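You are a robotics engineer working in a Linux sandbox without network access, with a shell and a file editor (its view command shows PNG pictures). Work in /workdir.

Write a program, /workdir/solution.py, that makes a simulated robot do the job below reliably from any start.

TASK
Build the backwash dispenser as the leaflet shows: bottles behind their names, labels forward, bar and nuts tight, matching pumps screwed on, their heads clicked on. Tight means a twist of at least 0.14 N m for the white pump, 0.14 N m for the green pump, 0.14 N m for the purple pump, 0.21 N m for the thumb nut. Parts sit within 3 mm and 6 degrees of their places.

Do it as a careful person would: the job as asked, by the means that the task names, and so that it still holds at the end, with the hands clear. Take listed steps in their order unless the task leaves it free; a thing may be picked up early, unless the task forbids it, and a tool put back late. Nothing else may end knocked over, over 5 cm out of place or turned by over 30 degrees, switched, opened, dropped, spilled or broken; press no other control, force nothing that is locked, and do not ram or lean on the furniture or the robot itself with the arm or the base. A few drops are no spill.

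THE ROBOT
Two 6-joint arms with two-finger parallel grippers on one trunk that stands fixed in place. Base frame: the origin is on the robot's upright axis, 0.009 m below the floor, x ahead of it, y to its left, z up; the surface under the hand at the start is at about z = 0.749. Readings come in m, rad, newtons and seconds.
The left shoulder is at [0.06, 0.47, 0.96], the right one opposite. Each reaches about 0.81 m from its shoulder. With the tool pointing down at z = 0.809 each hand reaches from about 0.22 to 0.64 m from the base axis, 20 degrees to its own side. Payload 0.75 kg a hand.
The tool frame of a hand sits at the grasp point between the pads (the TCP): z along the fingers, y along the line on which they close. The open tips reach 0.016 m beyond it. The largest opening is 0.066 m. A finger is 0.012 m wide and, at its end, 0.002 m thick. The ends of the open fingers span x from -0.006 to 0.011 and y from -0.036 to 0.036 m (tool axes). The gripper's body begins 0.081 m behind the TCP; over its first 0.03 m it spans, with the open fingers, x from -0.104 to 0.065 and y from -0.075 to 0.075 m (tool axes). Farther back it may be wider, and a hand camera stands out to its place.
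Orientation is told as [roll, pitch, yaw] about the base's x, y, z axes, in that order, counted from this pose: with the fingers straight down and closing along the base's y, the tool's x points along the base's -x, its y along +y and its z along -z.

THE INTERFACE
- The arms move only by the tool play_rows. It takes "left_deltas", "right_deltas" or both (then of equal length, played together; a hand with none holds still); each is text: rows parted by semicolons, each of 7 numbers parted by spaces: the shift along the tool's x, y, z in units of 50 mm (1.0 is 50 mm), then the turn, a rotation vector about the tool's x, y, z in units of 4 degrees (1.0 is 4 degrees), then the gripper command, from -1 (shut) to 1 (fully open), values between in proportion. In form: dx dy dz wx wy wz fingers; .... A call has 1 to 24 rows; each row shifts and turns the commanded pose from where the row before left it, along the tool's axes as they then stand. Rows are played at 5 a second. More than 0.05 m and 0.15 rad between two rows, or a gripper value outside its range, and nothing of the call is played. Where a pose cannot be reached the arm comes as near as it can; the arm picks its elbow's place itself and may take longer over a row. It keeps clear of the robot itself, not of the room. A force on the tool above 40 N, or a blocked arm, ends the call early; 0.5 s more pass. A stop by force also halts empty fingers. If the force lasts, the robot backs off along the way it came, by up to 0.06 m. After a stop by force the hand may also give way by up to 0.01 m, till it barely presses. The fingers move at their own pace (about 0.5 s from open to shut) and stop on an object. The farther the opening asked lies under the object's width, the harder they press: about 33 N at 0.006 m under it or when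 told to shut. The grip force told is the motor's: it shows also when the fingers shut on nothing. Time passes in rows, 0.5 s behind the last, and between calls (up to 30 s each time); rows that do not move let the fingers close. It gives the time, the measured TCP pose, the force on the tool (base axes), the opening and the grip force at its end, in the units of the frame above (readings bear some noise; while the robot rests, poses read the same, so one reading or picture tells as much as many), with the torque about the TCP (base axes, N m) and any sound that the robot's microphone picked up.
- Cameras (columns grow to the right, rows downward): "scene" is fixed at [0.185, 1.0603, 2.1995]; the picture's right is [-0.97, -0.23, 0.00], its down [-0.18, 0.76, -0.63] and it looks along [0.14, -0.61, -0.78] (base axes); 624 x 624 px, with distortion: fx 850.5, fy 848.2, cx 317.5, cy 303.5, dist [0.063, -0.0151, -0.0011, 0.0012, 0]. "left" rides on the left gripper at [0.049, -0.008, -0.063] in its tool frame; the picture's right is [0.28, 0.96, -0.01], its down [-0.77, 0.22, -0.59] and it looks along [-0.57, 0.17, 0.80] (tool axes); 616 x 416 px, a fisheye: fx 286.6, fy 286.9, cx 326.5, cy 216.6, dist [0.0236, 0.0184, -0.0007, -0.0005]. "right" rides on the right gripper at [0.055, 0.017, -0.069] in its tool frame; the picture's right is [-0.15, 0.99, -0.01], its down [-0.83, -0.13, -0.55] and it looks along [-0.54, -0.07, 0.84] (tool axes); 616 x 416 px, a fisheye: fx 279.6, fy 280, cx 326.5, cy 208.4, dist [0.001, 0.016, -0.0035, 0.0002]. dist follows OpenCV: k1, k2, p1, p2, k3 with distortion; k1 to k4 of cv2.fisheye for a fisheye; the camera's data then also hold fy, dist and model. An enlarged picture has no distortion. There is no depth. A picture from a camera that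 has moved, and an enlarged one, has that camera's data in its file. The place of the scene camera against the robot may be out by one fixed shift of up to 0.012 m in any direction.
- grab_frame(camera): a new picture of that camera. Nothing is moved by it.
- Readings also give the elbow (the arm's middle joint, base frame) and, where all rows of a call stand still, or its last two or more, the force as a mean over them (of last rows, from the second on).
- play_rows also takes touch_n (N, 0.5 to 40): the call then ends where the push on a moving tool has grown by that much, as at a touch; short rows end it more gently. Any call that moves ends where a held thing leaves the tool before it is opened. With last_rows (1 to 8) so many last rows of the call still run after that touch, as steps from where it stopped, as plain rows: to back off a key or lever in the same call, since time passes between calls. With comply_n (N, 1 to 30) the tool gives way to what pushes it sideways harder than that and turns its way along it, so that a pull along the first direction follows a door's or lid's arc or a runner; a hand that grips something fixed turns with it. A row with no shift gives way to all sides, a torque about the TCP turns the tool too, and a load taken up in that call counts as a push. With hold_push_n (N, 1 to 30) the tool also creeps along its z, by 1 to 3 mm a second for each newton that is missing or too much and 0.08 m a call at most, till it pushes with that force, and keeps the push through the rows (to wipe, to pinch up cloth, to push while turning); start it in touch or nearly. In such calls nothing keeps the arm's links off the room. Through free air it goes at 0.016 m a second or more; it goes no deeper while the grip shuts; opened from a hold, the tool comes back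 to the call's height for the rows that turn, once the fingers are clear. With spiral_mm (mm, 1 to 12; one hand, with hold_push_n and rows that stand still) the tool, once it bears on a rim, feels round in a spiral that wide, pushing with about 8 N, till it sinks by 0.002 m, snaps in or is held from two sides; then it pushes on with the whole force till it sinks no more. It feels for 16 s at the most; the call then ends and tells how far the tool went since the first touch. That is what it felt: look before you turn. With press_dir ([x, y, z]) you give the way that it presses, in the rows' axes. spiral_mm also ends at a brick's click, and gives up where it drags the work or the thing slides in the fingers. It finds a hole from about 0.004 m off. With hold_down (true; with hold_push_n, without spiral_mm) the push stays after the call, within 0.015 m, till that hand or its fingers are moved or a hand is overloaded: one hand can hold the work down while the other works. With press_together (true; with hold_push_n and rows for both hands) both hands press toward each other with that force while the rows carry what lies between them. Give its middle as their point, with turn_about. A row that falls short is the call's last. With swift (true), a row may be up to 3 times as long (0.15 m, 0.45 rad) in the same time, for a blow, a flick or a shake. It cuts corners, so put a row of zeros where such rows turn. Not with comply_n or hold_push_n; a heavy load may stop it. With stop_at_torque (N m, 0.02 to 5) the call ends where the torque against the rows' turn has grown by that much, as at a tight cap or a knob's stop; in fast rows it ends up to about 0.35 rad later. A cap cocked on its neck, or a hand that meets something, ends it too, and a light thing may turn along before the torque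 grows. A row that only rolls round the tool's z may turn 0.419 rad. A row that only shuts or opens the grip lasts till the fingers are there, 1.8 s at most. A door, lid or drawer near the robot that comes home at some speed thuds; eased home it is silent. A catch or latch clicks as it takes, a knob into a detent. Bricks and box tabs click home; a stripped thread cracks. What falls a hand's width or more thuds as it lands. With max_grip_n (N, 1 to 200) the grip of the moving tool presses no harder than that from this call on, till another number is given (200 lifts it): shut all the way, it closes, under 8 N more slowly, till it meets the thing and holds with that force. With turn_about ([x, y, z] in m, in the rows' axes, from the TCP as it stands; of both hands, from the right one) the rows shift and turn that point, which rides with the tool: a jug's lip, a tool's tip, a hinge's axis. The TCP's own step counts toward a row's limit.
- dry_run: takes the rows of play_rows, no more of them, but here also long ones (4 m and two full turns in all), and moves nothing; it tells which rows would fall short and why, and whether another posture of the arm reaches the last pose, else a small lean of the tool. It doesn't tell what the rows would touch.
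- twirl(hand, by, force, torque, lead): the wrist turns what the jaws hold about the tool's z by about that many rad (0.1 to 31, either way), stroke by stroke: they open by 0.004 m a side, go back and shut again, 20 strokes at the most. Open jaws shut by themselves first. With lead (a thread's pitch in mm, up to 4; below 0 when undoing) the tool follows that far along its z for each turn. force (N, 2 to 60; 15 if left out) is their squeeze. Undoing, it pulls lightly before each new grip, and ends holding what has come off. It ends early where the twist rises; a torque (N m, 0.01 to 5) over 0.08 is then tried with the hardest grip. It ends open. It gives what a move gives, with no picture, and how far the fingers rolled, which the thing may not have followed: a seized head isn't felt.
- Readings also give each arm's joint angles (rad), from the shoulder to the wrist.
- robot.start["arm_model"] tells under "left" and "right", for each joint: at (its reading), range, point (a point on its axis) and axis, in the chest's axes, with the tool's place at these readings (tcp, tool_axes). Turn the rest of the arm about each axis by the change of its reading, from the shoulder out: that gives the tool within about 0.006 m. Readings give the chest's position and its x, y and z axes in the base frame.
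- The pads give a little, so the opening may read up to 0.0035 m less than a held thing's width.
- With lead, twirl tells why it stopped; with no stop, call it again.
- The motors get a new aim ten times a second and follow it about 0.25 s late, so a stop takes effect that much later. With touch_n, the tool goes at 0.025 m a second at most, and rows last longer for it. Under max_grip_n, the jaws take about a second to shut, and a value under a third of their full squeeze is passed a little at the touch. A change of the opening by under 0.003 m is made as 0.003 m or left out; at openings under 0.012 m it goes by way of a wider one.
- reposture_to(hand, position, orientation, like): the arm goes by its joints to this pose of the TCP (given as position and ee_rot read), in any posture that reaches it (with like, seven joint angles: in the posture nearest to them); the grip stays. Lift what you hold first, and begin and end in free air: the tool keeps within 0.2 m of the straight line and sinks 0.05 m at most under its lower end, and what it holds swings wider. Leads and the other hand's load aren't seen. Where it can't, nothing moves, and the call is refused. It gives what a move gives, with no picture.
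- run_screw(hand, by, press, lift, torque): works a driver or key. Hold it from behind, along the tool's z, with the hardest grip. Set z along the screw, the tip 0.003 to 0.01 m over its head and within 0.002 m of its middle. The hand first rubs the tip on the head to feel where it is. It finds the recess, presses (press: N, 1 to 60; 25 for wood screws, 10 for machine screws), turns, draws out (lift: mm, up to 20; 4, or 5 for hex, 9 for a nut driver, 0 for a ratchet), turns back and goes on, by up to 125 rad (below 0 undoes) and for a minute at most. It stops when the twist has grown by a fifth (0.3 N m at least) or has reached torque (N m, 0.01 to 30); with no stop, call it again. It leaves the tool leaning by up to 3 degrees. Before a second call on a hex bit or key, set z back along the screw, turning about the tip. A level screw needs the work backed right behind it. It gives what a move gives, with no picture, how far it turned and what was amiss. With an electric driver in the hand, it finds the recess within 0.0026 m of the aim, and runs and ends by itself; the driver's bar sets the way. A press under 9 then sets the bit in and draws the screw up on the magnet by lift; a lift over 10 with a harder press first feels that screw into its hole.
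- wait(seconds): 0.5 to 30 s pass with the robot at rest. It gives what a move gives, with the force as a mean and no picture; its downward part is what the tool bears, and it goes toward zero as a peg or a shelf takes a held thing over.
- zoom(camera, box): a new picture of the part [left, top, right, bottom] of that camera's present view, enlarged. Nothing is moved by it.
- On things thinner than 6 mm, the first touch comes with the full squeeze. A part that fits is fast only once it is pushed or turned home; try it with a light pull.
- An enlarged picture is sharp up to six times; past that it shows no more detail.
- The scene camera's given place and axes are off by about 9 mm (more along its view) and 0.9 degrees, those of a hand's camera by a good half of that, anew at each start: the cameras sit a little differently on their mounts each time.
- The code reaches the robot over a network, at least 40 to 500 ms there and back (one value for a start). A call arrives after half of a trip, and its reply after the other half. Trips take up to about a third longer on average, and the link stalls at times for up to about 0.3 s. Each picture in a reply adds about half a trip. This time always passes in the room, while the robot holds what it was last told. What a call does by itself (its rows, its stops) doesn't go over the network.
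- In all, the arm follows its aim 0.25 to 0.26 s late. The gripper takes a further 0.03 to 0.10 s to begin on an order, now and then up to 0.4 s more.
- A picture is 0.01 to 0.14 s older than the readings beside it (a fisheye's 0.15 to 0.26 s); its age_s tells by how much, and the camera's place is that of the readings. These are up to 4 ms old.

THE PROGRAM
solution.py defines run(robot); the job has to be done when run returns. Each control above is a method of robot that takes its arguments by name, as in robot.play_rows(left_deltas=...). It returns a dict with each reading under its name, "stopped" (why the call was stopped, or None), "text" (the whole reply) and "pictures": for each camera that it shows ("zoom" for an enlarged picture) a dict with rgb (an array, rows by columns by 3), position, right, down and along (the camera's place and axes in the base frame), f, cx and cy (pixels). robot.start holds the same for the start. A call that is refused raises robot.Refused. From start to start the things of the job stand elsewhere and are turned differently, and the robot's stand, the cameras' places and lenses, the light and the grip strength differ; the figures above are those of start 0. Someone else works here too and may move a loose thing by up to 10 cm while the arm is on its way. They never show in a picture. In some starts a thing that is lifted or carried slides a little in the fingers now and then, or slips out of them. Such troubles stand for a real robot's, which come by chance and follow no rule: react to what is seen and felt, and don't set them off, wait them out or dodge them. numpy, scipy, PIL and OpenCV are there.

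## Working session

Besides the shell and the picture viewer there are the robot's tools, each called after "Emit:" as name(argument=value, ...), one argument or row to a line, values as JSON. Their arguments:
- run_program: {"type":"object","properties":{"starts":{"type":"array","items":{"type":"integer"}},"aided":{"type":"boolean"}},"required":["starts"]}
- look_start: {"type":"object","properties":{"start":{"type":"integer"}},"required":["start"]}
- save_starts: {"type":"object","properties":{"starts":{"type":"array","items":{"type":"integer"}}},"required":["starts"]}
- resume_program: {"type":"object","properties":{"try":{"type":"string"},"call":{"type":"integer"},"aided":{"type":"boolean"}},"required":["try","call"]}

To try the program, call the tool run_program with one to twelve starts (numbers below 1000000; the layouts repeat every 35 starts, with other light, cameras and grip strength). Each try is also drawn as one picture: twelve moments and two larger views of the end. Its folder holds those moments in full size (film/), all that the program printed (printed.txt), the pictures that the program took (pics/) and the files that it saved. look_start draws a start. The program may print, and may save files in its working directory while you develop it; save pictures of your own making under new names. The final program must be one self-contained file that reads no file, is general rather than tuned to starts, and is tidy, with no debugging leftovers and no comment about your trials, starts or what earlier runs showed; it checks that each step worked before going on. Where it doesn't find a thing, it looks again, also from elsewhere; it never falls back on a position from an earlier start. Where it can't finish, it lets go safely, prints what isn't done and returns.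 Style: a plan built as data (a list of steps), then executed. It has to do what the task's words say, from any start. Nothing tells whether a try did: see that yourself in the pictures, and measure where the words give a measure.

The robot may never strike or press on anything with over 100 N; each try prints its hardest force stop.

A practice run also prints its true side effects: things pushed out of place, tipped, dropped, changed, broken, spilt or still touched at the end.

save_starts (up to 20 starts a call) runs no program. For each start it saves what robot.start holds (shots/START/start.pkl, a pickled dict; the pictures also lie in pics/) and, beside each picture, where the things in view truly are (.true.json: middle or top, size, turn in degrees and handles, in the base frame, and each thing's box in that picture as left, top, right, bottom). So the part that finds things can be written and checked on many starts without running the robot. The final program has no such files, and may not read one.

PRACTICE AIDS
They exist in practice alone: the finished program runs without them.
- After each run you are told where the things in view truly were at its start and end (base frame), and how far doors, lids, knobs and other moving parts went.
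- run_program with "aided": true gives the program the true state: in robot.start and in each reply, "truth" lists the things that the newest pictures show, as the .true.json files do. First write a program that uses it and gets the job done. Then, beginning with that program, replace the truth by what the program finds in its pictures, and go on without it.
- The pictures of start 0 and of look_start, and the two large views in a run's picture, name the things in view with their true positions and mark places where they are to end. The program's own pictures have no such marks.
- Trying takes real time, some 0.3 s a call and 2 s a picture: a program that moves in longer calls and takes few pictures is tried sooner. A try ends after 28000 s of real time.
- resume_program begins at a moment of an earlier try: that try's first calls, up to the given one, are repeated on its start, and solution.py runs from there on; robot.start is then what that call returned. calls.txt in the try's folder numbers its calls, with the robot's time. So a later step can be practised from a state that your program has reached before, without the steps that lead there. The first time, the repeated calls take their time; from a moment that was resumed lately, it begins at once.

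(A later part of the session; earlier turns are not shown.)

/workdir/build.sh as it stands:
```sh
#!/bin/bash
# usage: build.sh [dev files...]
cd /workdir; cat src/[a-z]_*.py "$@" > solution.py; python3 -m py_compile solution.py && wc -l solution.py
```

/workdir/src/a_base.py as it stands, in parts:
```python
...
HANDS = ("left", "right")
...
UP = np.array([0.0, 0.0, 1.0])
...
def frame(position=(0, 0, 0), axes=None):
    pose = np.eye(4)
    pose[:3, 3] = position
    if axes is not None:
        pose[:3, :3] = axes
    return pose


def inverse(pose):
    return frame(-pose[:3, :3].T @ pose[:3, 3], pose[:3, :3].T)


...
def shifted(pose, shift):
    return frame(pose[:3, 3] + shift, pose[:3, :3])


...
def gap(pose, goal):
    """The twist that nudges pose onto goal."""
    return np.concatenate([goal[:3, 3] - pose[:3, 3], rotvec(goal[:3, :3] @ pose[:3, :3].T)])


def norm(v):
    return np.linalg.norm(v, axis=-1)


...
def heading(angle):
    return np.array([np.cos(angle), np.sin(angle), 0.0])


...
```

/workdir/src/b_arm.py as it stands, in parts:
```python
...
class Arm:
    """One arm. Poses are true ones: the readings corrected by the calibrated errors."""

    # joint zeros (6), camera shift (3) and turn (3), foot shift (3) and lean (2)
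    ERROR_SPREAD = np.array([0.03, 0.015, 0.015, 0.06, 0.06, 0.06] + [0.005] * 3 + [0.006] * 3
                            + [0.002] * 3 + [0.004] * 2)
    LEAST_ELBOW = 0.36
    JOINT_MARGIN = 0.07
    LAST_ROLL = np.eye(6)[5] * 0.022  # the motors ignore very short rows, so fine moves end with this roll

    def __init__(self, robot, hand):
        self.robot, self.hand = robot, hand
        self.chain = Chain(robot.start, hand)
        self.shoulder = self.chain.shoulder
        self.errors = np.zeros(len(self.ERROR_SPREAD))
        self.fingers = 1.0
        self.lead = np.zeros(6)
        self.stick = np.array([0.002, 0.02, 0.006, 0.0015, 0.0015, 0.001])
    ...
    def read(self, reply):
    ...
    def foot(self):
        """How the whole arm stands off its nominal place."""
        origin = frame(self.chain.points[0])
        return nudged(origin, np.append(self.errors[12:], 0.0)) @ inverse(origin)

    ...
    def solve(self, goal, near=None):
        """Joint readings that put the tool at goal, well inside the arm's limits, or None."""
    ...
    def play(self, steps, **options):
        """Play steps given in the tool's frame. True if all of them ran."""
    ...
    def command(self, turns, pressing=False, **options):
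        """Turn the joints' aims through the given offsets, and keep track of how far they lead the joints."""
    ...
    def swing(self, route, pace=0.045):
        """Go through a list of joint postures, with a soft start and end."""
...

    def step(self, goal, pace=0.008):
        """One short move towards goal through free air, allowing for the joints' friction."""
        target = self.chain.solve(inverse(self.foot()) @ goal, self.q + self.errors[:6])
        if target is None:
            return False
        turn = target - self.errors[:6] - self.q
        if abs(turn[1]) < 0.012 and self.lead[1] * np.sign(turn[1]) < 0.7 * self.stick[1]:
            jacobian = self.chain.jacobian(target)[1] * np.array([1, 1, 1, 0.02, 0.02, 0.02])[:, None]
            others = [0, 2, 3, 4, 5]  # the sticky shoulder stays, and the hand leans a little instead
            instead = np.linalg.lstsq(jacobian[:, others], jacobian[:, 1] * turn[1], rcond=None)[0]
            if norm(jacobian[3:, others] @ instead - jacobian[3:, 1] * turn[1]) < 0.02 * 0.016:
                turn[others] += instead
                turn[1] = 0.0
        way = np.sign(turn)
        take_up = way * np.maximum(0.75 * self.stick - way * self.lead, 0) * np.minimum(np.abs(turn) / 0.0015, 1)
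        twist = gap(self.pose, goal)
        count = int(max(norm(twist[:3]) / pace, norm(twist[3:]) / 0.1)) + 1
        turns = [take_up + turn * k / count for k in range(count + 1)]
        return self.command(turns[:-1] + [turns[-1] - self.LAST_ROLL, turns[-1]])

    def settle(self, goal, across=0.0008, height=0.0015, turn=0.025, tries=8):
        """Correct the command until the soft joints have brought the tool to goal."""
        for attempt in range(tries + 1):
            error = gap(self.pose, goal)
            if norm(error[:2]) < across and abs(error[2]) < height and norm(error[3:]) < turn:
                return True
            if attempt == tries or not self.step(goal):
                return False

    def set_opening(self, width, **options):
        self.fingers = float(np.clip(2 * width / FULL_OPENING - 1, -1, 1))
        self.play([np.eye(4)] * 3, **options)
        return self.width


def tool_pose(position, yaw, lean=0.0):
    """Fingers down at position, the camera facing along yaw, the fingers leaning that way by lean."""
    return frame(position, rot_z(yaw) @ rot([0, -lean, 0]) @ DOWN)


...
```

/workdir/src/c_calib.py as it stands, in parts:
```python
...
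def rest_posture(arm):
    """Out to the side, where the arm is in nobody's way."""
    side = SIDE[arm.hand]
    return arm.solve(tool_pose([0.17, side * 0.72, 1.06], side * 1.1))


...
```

Emit:
run_program(
  starts=[7],
  aided=true,
)

```text
start 7: the program ran to its end; ended at 113 s after 107 calls; force stops 0; side effects: none; picture: runs/028_start7/film.png
truly, at the start (base frame, m): dispenser base middle [0.42, 0.029, 0.798], turned -90.0 degrees; white shampoo bottle middle [0.528, 0.204, 0.796], turned 97.0 degrees; green conditioner bottle middle [0.386, 0.329, 0.796], turned -81.0 degrees; purple toner bottle middle [0.461, 0.355, 0.796], turned -110.0 degrees; locking bar middle [0.253, 0.357, 0.752], turned -58.0 degrees; white pump middle [0.452, -0.387, 0.813], turned -32.0 degrees; white pump head middle [0.259, -0.364, 0.747], turned -110.0 degrees; green pump middle [0.463, -0.324, 0.813], turned 37.0 degrees; green pump head middle [0.358, -0.178, 0.747], turned 103.0 degrees; purple pump middle [0.473, -0.262, 0.813], turned -100.0 degrees; purple pump head middle [0.245, -0.303, 0.747], turned -72.0 degrees; thumb nut middle [0.283, -0.135, 0.743], turned -134.0 degrees; thumb nut middle [0.327, -0.268, 0.743], turned 124.0 degrees; pump stand middle [0.463, -0.324, 0.787], turned -100.0 degrees
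truly, at the end (base frame, m): dispenser base middle [0.42, 0.029, 0.798], turned -90.0 degrees; white shampoo bottle middle [0.528, 0.204, 0.796], turned 97.0 degrees; green conditioner bottle middle [0.386, 0.329, 0.796], turned -81.0 degrees; purple toner bottle middle [0.461, 0.355, 0.796], turned -110.0 degrees; locking bar middle [0.253, 0.357, 0.752], turned -58.0 degrees; white pump middle [0.452, -0.387, 0.813], turned -32.0 degrees; white pump head middle [0.259, -0.364, 0.747], turned -110.0 degrees; green pump middle [0.463, -0.324, 0.813], turned 37.0 degrees; green pump head middle [0.358, -0.178, 0.747], turned 103.0 degrees; purple pump middle [0.473, -0.262, 0.813], turned -100.0 degrees; purple pump head middle [0.245, -0.303, 0.747], turned -72.0 degrees; thumb nut middle [0.283, -0.135, 0.743], turned -134.0 degrees; thumb nut middle [0.327, -0.268, 0.743], turned 124.0 degrees
roll 2
   0 0.0 0.0 0.0 -1.0 -1.0 -1.0 -1.0 -1.0 -1.1 -2.6 -2.6 -2.3 -2.3 -2.3 -2.3 -2.3 -2.3 -3.3 -3.4 -3.4 -3.4 -3.4 -3.4 -3.2
   1 0.0 0.0 0.0 0.1 0.1 0.1 0.1 0.1 0.3 5.4 5.4 5.4 5.4 5.4 5.4 5.4 5.4 5.4 5.5 5.5 5.5 5.5 5.5 5.6
   2 0.0 0.0 0.0 -0.5 -0.5 -0.5 -0.5 -0.5 -0.5 -4.9 -4.9 -5.1 -5.1 -5.1 -5.1 -5.1 -5.1 -5.0 -5.0 -5.0 -5.0 -5.0 -5.0 -5.0
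   3 0.0 0.0 0.0 2.4 2.4 2.4 2.4 2.4 -1.0 2.5 2.5 2.3 2.3 2.3 2.3 2.3 2.3 4.3 0.6 1.5 1.5 1.5 1.5 2.5
   4 0.0 0.0 0.0 -1.0 -1.0 -1.0 -1.0 -1.0 -1.2 3.9 3.9 3.8 3.8 3.8 3.8 3.8 3.8 3.8 4.4 4.4 4.4 4.4 4.4 4.3
   5 0.0 0.0 0.0 0.3 0.3 0.3 0.3 0.3 15.5 14.1 14.1 17.8 19.8 19.8 19.8 19.8 19.8 20.7 26.8 31.3 31.3 31.3 31.3 34.8
roll 7
   3 1.1 1.1 -2.3 -0.6 -0.6 1.4 -2.0 -2.4 -0.4 -0.4 1.1 -2.0 -1.4 -0.5
   5 11.9 11.9 27.9 31.4 31.4 43.1 52.3 56.1 67.9 67.9 81.3 85.8 91.2 102.8
roll 23
   3 2.1 -1.2 -0.1 1.3 2.5 -0.2 1.8 -0.3 1.9 -1.7 1.8 -2.2
   5 20.8 44.5 66.6 86.5 107.3 134.6 155.4 181.0 203.4 228.7 249.5 274.3
y .3
   0 0.0 0.0 0.7 0.7 1.2 2.2 2.2 3.3 3.3 3.3 4.7 5.3 6.2 6.6 7.2 7.2 7.2 7.9 7.9 10.8 10.8 10.8 11.3 11.3
   1 0.0 0.0 0.1 0.1 0.7 2.0 2.0 3.4 3.2 4.1 4.2 5.9 5.6 5.5 6.5 6.5 6.5 7.8 7.8 8.2 8.2 8.2 9.4 9.4
   2 0.0 0.0 -0.4 -0.4 -1.9 -4.9 -4.9 -7.6 -7.6 -9.7 -10.3 -10.0 -10.1 -10.4 -12.5 -12.5 -12.5 -15.6 -15.6 -15.9 -15.9 -15.9 -18.7 -18.7
   4 0.0 0.0 -0.1 -0.1 0.3 2.4 2.4 3.9 4.0 5.4 5.8 5.6 5.1 5.1 5.8 5.8 5.8 7.2 7.2 7.5 7.5 7.5 9.1 9.1
   5 0.0 0.0 1.9 1.9 2.1 3.6 3.6 3.2 3.2 4.2 4.9 7.2 7.6 7.8 8.6 8.6 8.6 9.0 9.0 12.5 12.5 12.5 12.7 12.7
y .3 + wiggle roll
   0 0.2 -0.0 2.4 2.1 2.3 4.4 4.2 4.1 5.6 6.2 6.1 6.3 7.5 7.8 8.1 9.2
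   1 0.7 0.6 3.0 3.0 3.0 4.2 4.2 4.3 6.4 7.1 7.3 8.1 9.6 9.7 9.6 11.2
   2 -1.5 -1.4 -2.5 -2.6 -2.6 -4.6 -5.5 -5.5 -8.1 -9.6 -9.7 -10.4 -14.3 -14.3 -14.6 -16.4
   3 1.7 3.8 0.3 2.5 3.8 0.1 2.6 3.6 0.1 2.5 4.4 4.4 0.1 2.6 4.0 0.3
   4 -0.4 -0.6 -0.5 -0.1 -0.2 0.1 0.4 0.3 1.4 1.7 2.1 2.0 4.2 4.0 4.4 4.4
   5 -3.0 -5.2 3.7 3.5 2.5 6.7 2.0 1.9 7.3 1.5 4.4 4.5 9.8 6.3 2.9 10.6
roll 2 + wiggle z
   2 -2.1 -3.5 -3.6 -3.5 -3.8 -3.6 -5.6 -5.3 -5.6 -5.7 -5.2 -6.7 -6.9 -7.0 -6.9 -6.7
   3 -0.1 1.5 1.4 2.0 1.2 2.7 2.9 2.5 2.5 3.2 1.9 1.9 2.9 2.7 2.3 3.8
   4 2.6 4.2 4.1 1.0 2.4 2.4 4.1 2.7 2.5 -1.0 7.3 8.0 7.7 7.7 6.3 2.5
   5 1.3 4.7 4.6 4.7 4.9 7.7 8.6 9.7 9.7 13.1 20.1 20.1 24.5 25.6 25.6 29.9
```

```bash
cd /workdir; python3 - <<'EOF'
s=open('src/b_arm.py').read()
a=s.index("    def step(self"); b=s.index("    def settle")
s=s[:a]+'''    def step(self, goal, pace=0.008):
        """One short move to goal through free air. Each joint's friction is taken up first."""
        target = self.chain.solve(inverse(self.foot()) @ goal, self.q + self.errors[:6])
        if target is None:
            return False
        turn = target - self.errors[:6] - self.q
        take_up = np.sign(turn) * np.maximum(0.85 * self.stick - np.sign(turn) * self.lead, 0)
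        twist = gap(self.pose, goal)
        count = int(max(norm(twist[:3]) / pace, norm(twist[3:]) / 0.1)) + 1
        return self.command([take_up + turn * k / count for k in range(count + 1)])

    def nudge(self, shift):
        """A fine move. Rows that don't turn the tool are followed best, so find the shift that gives this one."""
        jacobian = self.chain.jacobian(self.q)[1]
        by_shift = np.linalg.inv(self.chain.jacobian(self.q + self.lead)[1])[:, :3]
        asked = np.zeros(3)
        for _ in range(40):
            lead = self.lead + by_shift @ asked
            free = lead - np.clip(lead, np.minimum(-0.8 * self.stick, self.lead), np.maximum(0.8 * self.stick, self.lead))
            asked += 0.5 * (shift - jacobian[:3] @ free) - 0.02 * asked
        return self.slide(asked)

    def slide(self, shift, pace=0.003, pressing=False, **options):
        """Shift the command without turning it."""
        aim = self.q + self.lead
        tool, jacobian = self.chain.jacobian(aim)
        count = int(norm(shift) / pace) + 1
        done = self.play([frame(shift @ tool[:3, :3] / count)] * count, **options)
        self.lead = aim + np.linalg.inv(jacobian)[:, :3] @ shift - self.q if done else np.zeros(6)
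        if not pressing:
            self.lead = np.clip(self.lead, -self.stick, self.stick)
        return done

'''+s[b:]
s=s.replace("    LAST_ROLL = np.eye(6)[5] * 0.022  # the motors ignore very short rows, so fine moves end with this roll\n","")
open('src/b_arm.py','w').write(s)
EOF
cat > dev/e2.py <<'EOF'
def run(robot):
    arms={h:Arm(robot,h) for h in HANDS}; log=[]
    a=arms['right']; a.swing([rest_posture(a)]); a.stick[1:3]=.022,.0078
    for r,z,l in((.57,.88,0),(.5,.88,0),(.545,.92,0),(.64,.87,.6),(.42,.86,0),(.3,.93,0)):
        G=tool_pose(np.array([.06,-.47,z])+heading(-.9)*r,-.9+(l==0)*1,l)
        a.swing([a.solve(tool_pose([.3,-.85,1.03],-.9)),a.solve(shifted(G,UP*.04))]); o=[]
        for i,h in enumerate((.025,.012,.005,.002,.002,.002,-.002,.003,.002,.002,-.002,.003,.002,.002,-.002)):
            N=shifted(G,UP*h)
            a.step(N) if i<2 else a.nudge(gap(a.pose,N)[:3]*[.8,.8,1])
            e=gap(N,a.pose)*1e3; o.append('%.1f/%.1f/%.0f'%(norm(e[:2]),e[2],norm(e[3:])))
        print(r,*o)
EOF
./build.sh dev/common.py dev/e2.py
```

```text
754 solution.py
```

Emit:
run_program(
  starts=[7,3],
  aided=true,
)

```text
start 7: the program ran to its end; ended at 131 s after 97 calls; force stops 0; side effects: none; picture: runs/029_start7/film.png
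truly, at the start (base frame, m): dispenser base middle [0.42, 0.029, 0.798], turned -90.0 degrees; white shampoo bottle middle [0.528, 0.204, 0.796], turned 97.0 degrees; green conditioner bottle middle [0.386, 0.329, 0.796], turned -81.0 degrees; purple toner bottle middle [0.461, 0.355, 0.796], turned -110.0 degrees; locking bar middle [0.253, 0.357, 0.752], turned -58.0 degrees; white pump middle [0.452, -0.387, 0.813], turned -32.0 degrees; white pump head middle [0.259, -0.364, 0.747], turned -110.0 degrees; green pump middle [0.463, -0.324, 0.813], turned 37.0 degrees; green pump head middle [0.358, -0.178, 0.747], turned 103.0 degrees; purple pump middle [0.473, -0.262, 0.813], turned -100.0 degrees; purple pump head middle [0.245, -0.303, 0.747], turned -72.0 degrees; thumb nut middle [0.283, -0.135, 0.743], turned -134.0 degrees; thumb nut middle [0.327, -0.268, 0.743], turned 124.0 degrees; pump stand middle [0.463, -0.324, 0.787], turned -100.0 degrees
truly, at the end (base frame, m): dispenser base middle [0.42, 0.029, 0.798], turned -90.0 degrees; white shampoo bottle middle [0.528, 0.204, 0.796], turned 97.0 degrees; green conditioner bottle middle [0.386, 0.329, 0.796], turned -81.0 degrees; purple toner bottle middle [0.461, 0.355, 0.796], turned -110.0 degrees; locking bar middle [0.253, 0.357, 0.752], turned -58.0 degrees; white pump middle [0.452, -0.387, 0.813], turned -32.0 degrees; white pump head middle [0.259, -0.364, 0.747], turned -110.0 degrees; green pump middle [0.463, -0.324, 0.813], turned 37.0 degrees; green pump head middle [0.358, -0.178, 0.747], turned 103.0 degrees; purple pump middle [0.473, -0.262, 0.813], turned -100.0 degrees; purple pump head middle [0.245, -0.303, 0.747], turned -72.0 degrees; thumb nut middle [0.283, -0.135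, 0.743], turned -134.0 degrees; thumb nut middle [0.327, -0.268, 0.743], turned 124.0 degrees
0.57 2.5/-11.6/27 0.6/-7.3/18 0.7/-0.6/15 0.6/-1.2/15 0.7/-0.7/13 0.2/-0.8/14 0.4/0.5/15 0.5/-3.5/16 0.4/0.1/16 0.4/0.2/16 0.3/0.4/14 0.1/-1.2/14 0.7/0.7/13 0.6/0.8/13 0.7/1.4/14
0.5 1.2/-1.8/6 1.9/-1.5/8 1.5/-1.4/8 2.2/-2.8/14 1.4/-1.4/15 0.4/0.0/14 1.3/3.0/9 0.5/-1.8/14 0.5/-0.1/16 0.2/-0.0/16 0.4/1.6/13 0.9/-2.7/19 0.7/1.2/16 0.7/1.2/16 0.4/1.0/13
0.545 0.8/-1.9/8 0.9/-2.7/8 0.3/-2.5/10 0.8/-1.1/10 0.8/-1.3/11 0.4/-1.5/11 0.3/-1.0/10 0.3/-0.5/9 0.3/-0.5/9 1.3/-3.0/15 0.9/-0.4/12 0.7/-2.6/12 0.6/-0.5/12 0.9/1.4/7 1.1/3.3/5
0.64 1.8/0.7/4 2.6/1.2/10 0.7/-1.0/10 0.6/-1.5/10 0.8/-3.4/7 0.4/-0.9/15 0.4/2.2/7 0.2/-1.6/15 0.6/1.2/13 0.7/1.4/13 1.4/0.8/7 1.2/-1.9/15 1.2/1.1/13 0.8/0.9/13 0.6/1.3/5
0.42 1.1/-0.1/11 0.6/-2.7/8 0.7/-1.7/7 1.6/-3.2/15 1.0/-0.6/18 0.4/0.6/16 0.9/1.4/7 0.4/-0.7/16 0.6/0.4/16 0.6/-0.1/18 0.8/0.0/10 0.8/-0.3/15 0.6/0.8/16 0.6/0.0/17 0.4/0.9/4
0.3 1.8/-0.4/4 1.9/-2.7/11 1.7/-2.3/12 1.9/-2.2/21 1.3/-1.9/23 0.5/0.1/22 0.6/1.6/13 0.2/-1.4/21 0.1/0.1/23 0.1/0.1/23 0.3/1.2/15 1.1/-2.3/26 0.3/0.7/23 0.3/0.7/23 1.3/1.9/12

start 3: the program ran to its end; ended at 122 s after 97 calls; force stops 0; side effects: none; picture: runs/029_start3/film.png
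truly, at the start (base frame, m): dispenser base middle [0.492, 0.024, 0.808], turned 6.0 degrees; white shampoo bottle middle [0.642, 0.24, 0.806], turned -98.0 degrees; green conditioner bottle middle [0.664, 0.37, 0.806], turned 119.0 degrees; purple toner bottle middle [0.549, 0.153, 0.806], turned 18.0 degrees; locking bar middle [0.384, 0.247, 0.764], turned 97.0 degrees; white pump middle [0.633, -0.259, 0.822], turned 146.0 degrees; white pump head middle [0.467, -0.205, 0.758], turned -73.0 degrees; green pump middle [0.564, -0.359, 0.822], turned -103.0 degrees; green pump head middle [0.497, -0.418, 0.758], turned -112.0 degrees; purple pump middle [0.599, -0.309, 0.822], turned 91.0 degrees; purple pump head middle [0.337, -0.148, 0.758], turned -62.0 degrees; thumb nut middle [0.332, -0.235, 0.755], turned -53.0 degrees; thumb nut middle [0.341, -0.327, 0.755], turned -143.0 degrees; bar rest middle [0.387, 0.246, 0.754], turned -89.0 degrees; pump stand middle [0.599, -0.309, 0.797], turned -125.0 degrees
truly, at the end (base frame, m): dispenser base middle [0.492, 0.024, 0.808], turned 6.0 degrees; white shampoo bottle middle [0.642, 0.24, 0.806], turned -98.0 degrees; green conditioner bottle middle [0.664, 0.37, 0.806], turned 119.0 degrees; purple toner bottle middle [0.549, 0.153, 0.806], turned 18.0 degrees; locking bar middle [0.384, 0.247, 0.764], turned 97.0 degrees; white pump middle [0.633, -0.259, 0.822], turned 146.0 degrees; white pump head middle [0.467, -0.205, 0.758], turned -73.0 degrees; green pump middle [0.564, -0.359, 0.822], turned -103.0 degrees; green pump head middle [0.497, -0.418, 0.758], turned -112.0 degrees; purple pump middle [0.599, -0.309, 0.822], turned 91.0 degrees; purple pump head middle [0.337, -0.148, 0.758], turned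 -62.0 degrees; thumb nut middle [0.332, -0.235, 0.755], turned -53.0 degrees; thumb nut middle [0.341, -0.327, 0.755], turned -143.0 degrees; bar rest middle [0.387, 0.246, 0.754], turned -89.0 degrees
0.57 3.3/-12.6/31 2.8/-15.8/25 1.8/-2.3/20 2.7/-2.5/25 0.4/0.5/13 0.4/0.5/13 0.2/3.3/14 1.3/0.1/8 1.2/-2.5/19 1.2/-2.7/19 1.1/0.1/19 0.7/-4.0/17 1.9/5.4/6 1.3/3.6/8 0.8/0.7/11
0.5 0.2/0.2/5 1.3/-1.4/10 0.5/-0.5/10 0.9/-1.2/10 0.8/-1.8/13 0.5/-0.4/19 1.0/0.7/17 1.3/0.4/15 1.0/1.3/17 0.9/-1.0/21 0.6/0.5/17 0.6/-1.3/20 1.0/1.6/17 0.9/1.9/17 0.5/-0.9/14
0.545 0.6/0.4/6 0.9/0.3/7 0.9/-0.3/13 0.9/-0.5/12 0.9/-0.6/12 0.6/-0.6/11 0.5/0.8/10 1.4/-0.1/11 0.3/-0.6/10 0.3/-0.8/11 0.6/2.0/10 1.9/1.4/12 0.4/-1.8/9 0.4/-1.3/9 1.6/-4.3/12
0.64 0.8/-1.7/2 1.8/-0.5/4 0.8/-2.3/3 1.1/-2.1/4 1.5/-2.4/3 1.5/-0.6/8 1.9/-0.5/5 1.7/-0.2/9 0.6/1.1/9 1.2/-1.8/13 1.7/0.0/3 1.9/-1.0/7 1.0/-0.2/8 0.5/-0.2/12 1.7/-0.6/8
0.42 0.9/-2.1/6 1.2/-0.8/6 1.7/-0.1/7 1.0/-1.0/13 0.8/-0.1/15 0.5/0.0/16 1.2/0.6/15 2.4/1.1/13 2.6/2.2/12 0.5/-0.9/18 1.2/-0.1/13 1.1/-0.5/15 0.4/-0.5/18 0.4/-0.6/18 2.5/0.0/18
0.3 3.4/-2.5/8 3.5/-2.2/11 3.4/-2.9/13 2.8/-2.4/21 0.8/-0.7/18 0.1/0.2/18 0.2/0.7/13 0.8/-1.1/20 0.2/0.3/24 0.2/0.3/24 0.6/0.5/19 0.3/-1.1/24 0.8/0.9/23 0.8/0.9/23 0.3/1.3/16
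```

```bash
cd /workdir; ls; wc -l src/*.py dev/*.py; cat src/a_base.py src/b_arm.py
```

```text
__pycache__
build.sh
cache
dev
exp
mont.py
pics
runs
shots
solution.py
src
start0
tools_truth.py
v
  154 src/a_base.py
  259 src/b_arm.py
  147 src/c_calib.py
  106 src/d_model.py
   77 dev/common.py
   12 dev/e1.py
   11 dev/e2.py
  766 total
"""Build the backwash dispenser: bottles, locking bar, thumb nuts, pumps and pump heads."""
import cv2
import numpy as np
import scipy.sparse as sparse
from scipy import ndimage
from scipy.sparse.csgraph import connected_components
from scipy.spatial.transform import Rotation

cv2.setNumThreads(1)

HANDS = ("left", "right")
SIDE = {"left": 1.0, "right": -1.0}
JOINTS = [0, 1, 3, 4, 5, 6]  # the six real joints among the seven readings
UP = np.array([0.0, 0.0, 1.0])
DOWN = np.diag([-1.0, 1.0, -1.0])  # tool axes with the fingers straight down
FULL_OPENING = 0.066


class Failed(Exception):
    """A step did not work."""


# ---------------------------------------------------------------- geometry

def rot(vector):
    return cv2.Rodrigues(np.array(vector, float))[0]


def rotvec(matrix):
    return Rotation.from_matrix(matrix).as_rotvec()


def rot_z(angle):
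    c, s = np.cos(angle), np.sin(angle)
    return np.array([[c, -s, 0.0], [s, c, 0.0], [0.0, 0.0, 1.0]])


def frame(position=(0, 0, 0), axes=None):
    pose = np.eye(4)
    pose[:3, 3] = position
    if axes is not None:
        pose[:3, :3] = axes
    return pose


def inverse(pose):
    return frame(-pose[:3, :3].T @ pose[:3, 3], pose[:3, :3].T)


def apply(pose, points):
    return np.asarray(points) @ pose[:3, :3].T + pose[:3, 3]


def shifted(pose, shift):
    return frame(pose[:3, 3] + shift, pose[:3, :3])


def nudged(pose, twist):
    """The pose shifted and turned about its own origin, in the outer axes."""
    return frame(pose[:3, 3] + twist[:3], rot(twist[3:]) @ pose[:3, :3])


def gap(pose, goal):
    """The twist that nudges pose onto goal."""
    return np.concatenate([goal[:3, 3] - pose[:3, 3], rotvec(goal[:3, :3] @ pose[:3, :3].T)])


def norm(v):
    return np.linalg.norm(v, axis=-1)


def unit(v):
    v = np.asarray(v, float)
    return v / np.maximum(norm(v), 1e-12)[..., None]


def wrap(angle, period=2 * np.pi):
    return (angle + period / 2) % period - period / 2


def bearing(v):
    return np.arctan2(v[1], v[0])


def heading(angle):
    return np.array([np.cos(angle), np.sin(angle), 0.0])


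def yaw_of(pose):
    return bearing(pose[:, 0])


def tilt_of(pose):
    return np.arccos(np.clip(pose[2, 2], -1, 1))


def skew(v):
    s = np.zeros(v.shape[:-1] + (3, 3))
    s[..., 0, 1], s[..., 0, 2], s[..., 1, 2] = -v[..., 2], v[..., 1], -v[..., 0]
    return s - np.swapaxes(s, -1, -2)


def orthonormal(matrix):
    u, _, vt = np.linalg.svd(matrix)
    return u @ vt


def camera_pose(picture):
    axes = np.array([picture["right"], picture["down"], picture["along"]], float).T
    return frame(picture["position"], orthonormal(axes))


class Chain:
    """Kinematics of one arm, from the robot's own arm model."""

    def __init__(self, start, hand):
        model = start["arm_model"][hand]
        chest = np.array([0.0, 0.0, round(start["chest position"][2], 3)])
        self.at = np.array(model["at"])[JOINTS]
        self.points = np.array(model["point"])[JOINTS] + chest
        self.axes = unit(np.array(model["axis"])[JOINTS])
        self.low, self.high = np.array(model["range"])[JOINTS].T
        self.tool = frame(model["tcp"] + chest, orthonormal(np.array(model["tool_axes"]).T))
        self.shoulder = self.points[1]

    def links(self, q):
        """The tool's pose, and a point on and the direction of each joint's axis."""
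        turn, shift = np.eye(3), np.zeros(3)
        points, axes = np.empty((6, 3)), np.empty((6, 3))
        for j, (point, axis) in enumerate(zip(self.points, self.axes)):
            points[j], axes[j] = turn @ point + shift, turn @ axis
            turn = turn @ rot(axis * (q[j] - self.at[j]))
            shift = points[j] - turn @ point
        return frame(shift, turn) @ self.tool, points, axes

    def pose(self, q):
        return self.links(q)[0]

    def jacobian(self, q):
        tool, points, axes = self.links(q)
        return tool, np.vstack([np.cross(axes, tool[:3, 3] - points).T, axes.T])

    def solve(self, goal, q):
        """The joint angles near q that reach goal, or None."""
        q = np.array(q, float)
        for _ in range(30):
            tool, jacobian = self.jacobian(q)
            error = gap(tool, goal)
            if np.abs(error).max() < 2e-6:
                return q
            step = np.linalg.solve(jacobian.T @ jacobian + 1e-6 * np.eye(6), jacobian.T @ error)
            q += step * min(1.0, 0.6 / np.abs(step).max())
            q[2] = max(q[2], 0.1)
        return None


# ---------------------------------------------------------------- the arms

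class Arm:
    """One arm. Poses are true ones: the readings corrected by the calibrated errors."""

    # joint zeros (6), camera shift (3) and turn (3), foot shift (3) and lean (2)
    ERROR_SPREAD = np.array([0.03, 0.015, 0.015, 0.06, 0.06, 0.06] + [0.005] * 3 + [0.006] * 3
                            + [0.002] * 3 + [0.004] * 2)
    LEAST_ELBOW = 0.36
    JOINT_MARGIN = 0.07

    def __init__(self, robot, hand):
        self.robot, self.hand = robot, hand
        self.chain = Chain(robot.start, hand)
        self.shoulder = self.chain.shoulder
        self.errors = np.zeros(len(self.ERROR_SPREAD))
        self.fingers = 1.0
        self.lead = np.zeros(6)
        self.stick = np.array([0.002, 0.02, 0.006, 0.0015, 0.0015, 0.001])
        self.read(robot.start)
        self.told_mount = inverse(self.chain.pose(self.q)) @ camera_pose(robot.start["pictures"][hand])

    def read(self, reply):
        hand = self.hand
        q = np.array(reply[hand + "_joint angles"])[JOINTS]
        told = frame(reply[hand + "_position"], Rotation.from_euler("xyz", reply[hand + "_ee_rot"]).as_matrix() @ DOWN)
        tool, jacobian = self.chain.jacobian(q)
        weight = np.array([5.0] * 3 + [1.0] * 3)
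        a = jacobian * weight[:, None]
        self.q = q + np.linalg.solve(a.T @ a + np.eye(6), a.T @ (gap(tool, told) * weight))
        self.reply = reply
        self.width = reply[hand + "_gripper_width"]
        self.force = np.array(reply.get(hand + "_mean force", reply[hand + "_contact_force"]))
        return reply

    def foot(self):
        """How the whole arm stands off its nominal place."""
        origin = frame(self.chain.points[0])
        return nudged(origin, np.append(self.errors[12:], 0.0)) @ inverse(origin)

    def pose_at(self, q):
        return self.foot() @ self.chain.pose(q + self.errors[:6])

    @property
    def pose(self):
        return self.pose_at(self.q)

    @property
    def mount(self):
        return nudged(self.told_mount, self.errors[6:12])

    def distance(self, point):
        return norm(np.asarray(point)[..., :2] - self.shoulder[:2])

    def outward(self, point):
        return bearing(np.asarray(point)[:2] - self.shoulder[:2])

    def solve(self, goal, near=None):
        """Joint readings that put the tool at goal, well inside the arm's limits, or None."""
        wrist = goal[:3, 3] - 0.2 * goal[:3, 2]
        if not 0.17 < norm(wrist - self.shoulder) < 0.6:
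            return None
        if near is None:
            swing = self.outward(wrist)
            roll = wrap(swing - bearing(goal[:, 1]) + np.pi / 2)
            near = np.array([-SIDE[self.hand] * swing, 0.5, 1.1, 0.0, 1.4, -SIDE[self.hand] * roll])
        q = self.chain.solve(inverse(self.foot()) @ goal, near + self.errors[:6])
        if q is None:
            return None
        q = q - self.errors[:6]
        q[5] = wrap(q[5])
        inside = np.all(q > self.chain.low + self.JOINT_MARGIN) and np.all(q < self.chain.high - self.JOINT_MARGIN)
        return q if inside and q[2] > self.LEAST_ELBOW and q[4] > 0.2 else None

    def row(self, step):
        values = np.concatenate([step[:3, 3] / 0.05, np.degrees(rotvec(step[:3, :3])) / 4, [self.fingers]])
        return " ".join("%.5f" % v for v in values)

    def play(self, steps, **options):
        """Play steps given in the tool's frame. True if all of them ran."""
        for first in range(0, len(steps), 24):
            rows = ";".join(self.row(step) for step in steps[first:first + 24])
            reply = self.read(self.robot.play_rows(**{self.hand + "_deltas": rows}, **options))
            if reply["stopped"] or "out of reach" in reply["text"]:
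                return False
        return True

    def follow(self, poses, rest=0, **options):
        steps = [inverse(a) @ b for a, b in zip(poses, poses[1:])]
        return self.play(steps + [np.eye(4)] * rest, **options)

    def command(self, turns, pressing=False, **options):
        """Turn the joints' aims through the given offsets, and keep track of how far they lead the joints."""
        aim = self.q + self.lead
        done = self.follow([self.chain.pose(aim + turn) for turn in [0, *turns]], **options)
        self.lead = aim + turns[-1] - self.q if done else np.zeros(6)
        if not pressing:
            self.lead = np.clip(self.lead, -self.stick, self.stick)
        return done

    def feel_friction(self):
        """Find how far the aim of the shoulder and of the elbow must lead before the joint follows."""
        for joint in (1, 2):
            ramp = np.linspace(0.1, 1, 10)[:, None] * np.eye(6)[joint] * 0.09
            self.command(-ramp)
            before = self.q[joint]
            self.command(ramp)
            self.stick[joint] = max(0.09 - (self.q[joint] - before), 0.004) / 2

    def swing(self, route, pace=0.045):
        """Go through a list of joint postures, with a soft start and end."""
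        route = np.array([self.q] + list(route))
        fine = np.vstack([np.linspace(a, b, 16, endpoint=False) for a, b in zip(route, route[1:])] + [route[-1:]])
        poses = [self.pose_at(q) for q in fine]
        twists = np.array([gap(a, b) for a, b in zip(poses, poses[1:])])
        rows = np.append(0, np.cumsum(np.maximum(norm(twists[:, :3]) / pace, norm(twists[:, 3:]) / 0.135) + 1e-9))
        speed = np.array([0.4, 0.8] + [1.0] * max(0, int(np.ceil(rows[-1] - 2.5))) + [0.75, 0.4, 0.15])
        marks = np.cumsum(speed) * rows[-1] / speed.sum()
        return self.command(np.array([np.interp(marks, rows, fine[:, j]) for j in range(6)]).T - self.q, rest=1)

    def step(self, goal, pace=0.008):
        """One short move to goal through free air. Each joint's friction is taken up first."""
        target = self.chain.solve(inverse(self.foot()) @ goal, self.q + self.errors[:6])
        if target is None:
            return False
        turn = target - self.errors[:6] - self.q
        take_up = np.sign(turn) * np.maximum(0.85 * self.stick - np.sign(turn) * self.lead, 0)
        twist = gap(self.pose, goal)
        count = int(max(norm(twist[:3]) / pace, norm(twist[3:]) / 0.1)) + 1
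        return self.command([take_up + turn * k / count for k in range(count + 1)])

    def nudge(self, shift):
        """A fine move. Rows that don't turn the tool are followed best, so find the shift that gives this one."""
        jacobian = self.chain.jacobian(self.q)[1]
        by_shift = np.linalg.inv(self.chain.jacobian(self.q + self.lead)[1])[:, :3]
        asked = np.zeros(3)
        for _ in range(40):
            lead = self.lead + by_shift @ asked
            free = lead - np.clip(lead, np.minimum(-0.8 * self.stick, self.lead), np.maximum(0.8 * self.stick, self.lead))
            asked += 0.5 * (shift - jacobian[:3] @ free) - 0.02 * asked
        return self.slide(asked)

    def slide(self, shift, pace=0.003, pressing=False, **options):
        """Shift the command without turning it."""
        aim = self.q + self.lead
        tool, jacobian = self.chain.jacobian(aim)
        count = int(norm(shift) / pace) + 1
        done = self.play([frame(shift @ tool[:3, :3] / count)] * count, **options)
        self.lead = aim + np.linalg.inv(jacobian)[:, :3] @ shift - self.q if done else np.zeros(6)
        if not pressing:
            self.lead = np.clip(self.lead, -self.stick, self.stick)
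        return done

    def settle(self, goal, across=0.0008, height=0.0015, turn=0.025, tries=8):
        """Correct the command until the soft joints have brought the tool to goal."""
        for attempt in range(tries + 1):
            error = gap(self.pose, goal)
            if norm(error[:2]) < across and abs(error[2]) < height and norm(error[3:]) < turn:
                return True
            if attempt == tries or not self.step(goal):
                return False

    def set_opening(self, width, **options):
        self.fingers = float(np.clip(2 * width / FULL_OPENING - 1, -1, 1))
        self.play([np.eye(4)] * 3, **options)
        return self.width


def tool_pose(position, yaw, lean=0.0):
    """Fingers down at position, the camera facing along yaw, the fingers leaning that way by lean."""
    return frame(position, rot_z(yaw) @ rot([0, -lean, 0]) @ DOWN)


# ---------------------------------------------------------------- the cameras

class View:
    """An undistorted picture and the camera that took it."""

    def __init__(self, camera, picture):
        self.camera = camera
        self.rgb = np.ascontiguousarray(picture["rgb"], np.uint8)
        self.f = picture["f"]
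        self.centre = np.array([picture["cx"], picture["cy"]]) - 0.5
        self.told = camera_pose(picture)
        if camera.arm:
            self.q, self.opening = camera.arm.q.copy(), camera.arm.width
        self.place()

    def place(self):
        arm = self.camera.arm
        if arm:
            self.tool = arm.pose_at(self.q)
            mount = inverse(arm.chain.pose(self.q)) @ self.told
            mount = nudged(arm.told_mount, 0.5 * gap(arm.told_mount, mount))
            self.pose = self.tool @ nudged(mount, arm.errors[6:12])
        else:
            self.pose = nudged(self.told, self.camera.errors)
        self.eye = self.pose[:3, 3]

    def project(self, points):
        p = (np.asarray(points) - self.eye) @ self.pose[:3, :3]
        return p[..., :2] / np.maximum(p[..., 2:], 0.005) * self.f + self.centre

    def rays(self, pixels):
        xy = (np.asarray(pixels) - self.centre) / self.f
        return unit(np.concatenate([xy, np.ones(xy.shape[:-1] + (1,))], -1) @ self.pose[:3, :3].T)

    def on_level(self, pixels, z):
        rays = self.rays(pixels)
        return self.eye + rays * ((z - self.eye[2]) / np.minimum(rays[..., 2:], -0.02))

    def inside(self, pixels, margin=3):
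        rows, columns = self.rgb.shape[:2]
        return np.all((pixels > margin) & (pixels < np.array([columns, rows]) - 1 - margin), axis=-1)


class Camera:
    ERROR_SPREAD = np.array([0.015] * 3 + [0.015] * 3)

    def __init__(self, robot, name, arm=None):
        self.robot, self.name, self.arm = robot, name, arm
        picture = robot.start["pictures"][name]
        self.size = np.array(picture["rgb"].shape[1::-1])
        self.focal = np.array([picture["f"], picture.get("fy", picture["f"])])
        self.centre = np.array([picture["cx"], picture["cy"]])
        self.bend = np.array(picture.get("dist", [0.0, 0.0]))[:2]
        self.fisheye = picture.get("model") == "fisheye"
        self.told = camera_pose(picture)
        self.errors = np.zeros(6)

    @property
    def pose(self):
        return self.arm.pose @ self.arm.mount if self.arm else nudged(self.told, self.errors)

    def pixels(self, points):
        """Where points lie in the camera's plain, distorted picture."""
        p = apply(inverse(self.pose), points)
        radius = np.arctan2(norm(p[:, :2]), p[:, 2])
        radius = np.minimum(radius, 1.3) if self.fisheye else np.tan(np.minimum(radius, 0.9))
        radius = radius * (1 + self.bend[0] * radius ** 2 + self.bend[1] * radius ** 4)
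        return unit(p[:, :2]) * radius[:, None] * self.focal + self.centre

    def zoom(self, middle, half):
        half = np.clip(half, 40, self.size.min() / 2 - 1)
        limit = np.minimum(self.size / 2, 235) if self.fisheye else self.size / 2
        middle = np.clip(middle, self.size / 2 - limit + half, self.size / 2 + limit - half)
        box = [int(round(v)) for v in (*(middle - half), *(middle + half))]
        return View(self, self.robot.zoom(camera=self.name, box=box)["pictures"]["zoom"])

    def wide(self):
        return self.zoom(self.size / 2, 190 if self.fisheye else 1000)

    def look(self, points):
        """An enlarged picture that takes in the points."""
        pixels = np.clip(self.pixels(points), 0, self.size)
        low, high = pixels.min(0), pixels.max(0)
        return self.zoom((low + high) / 2, (high - low).max() / 2)
```

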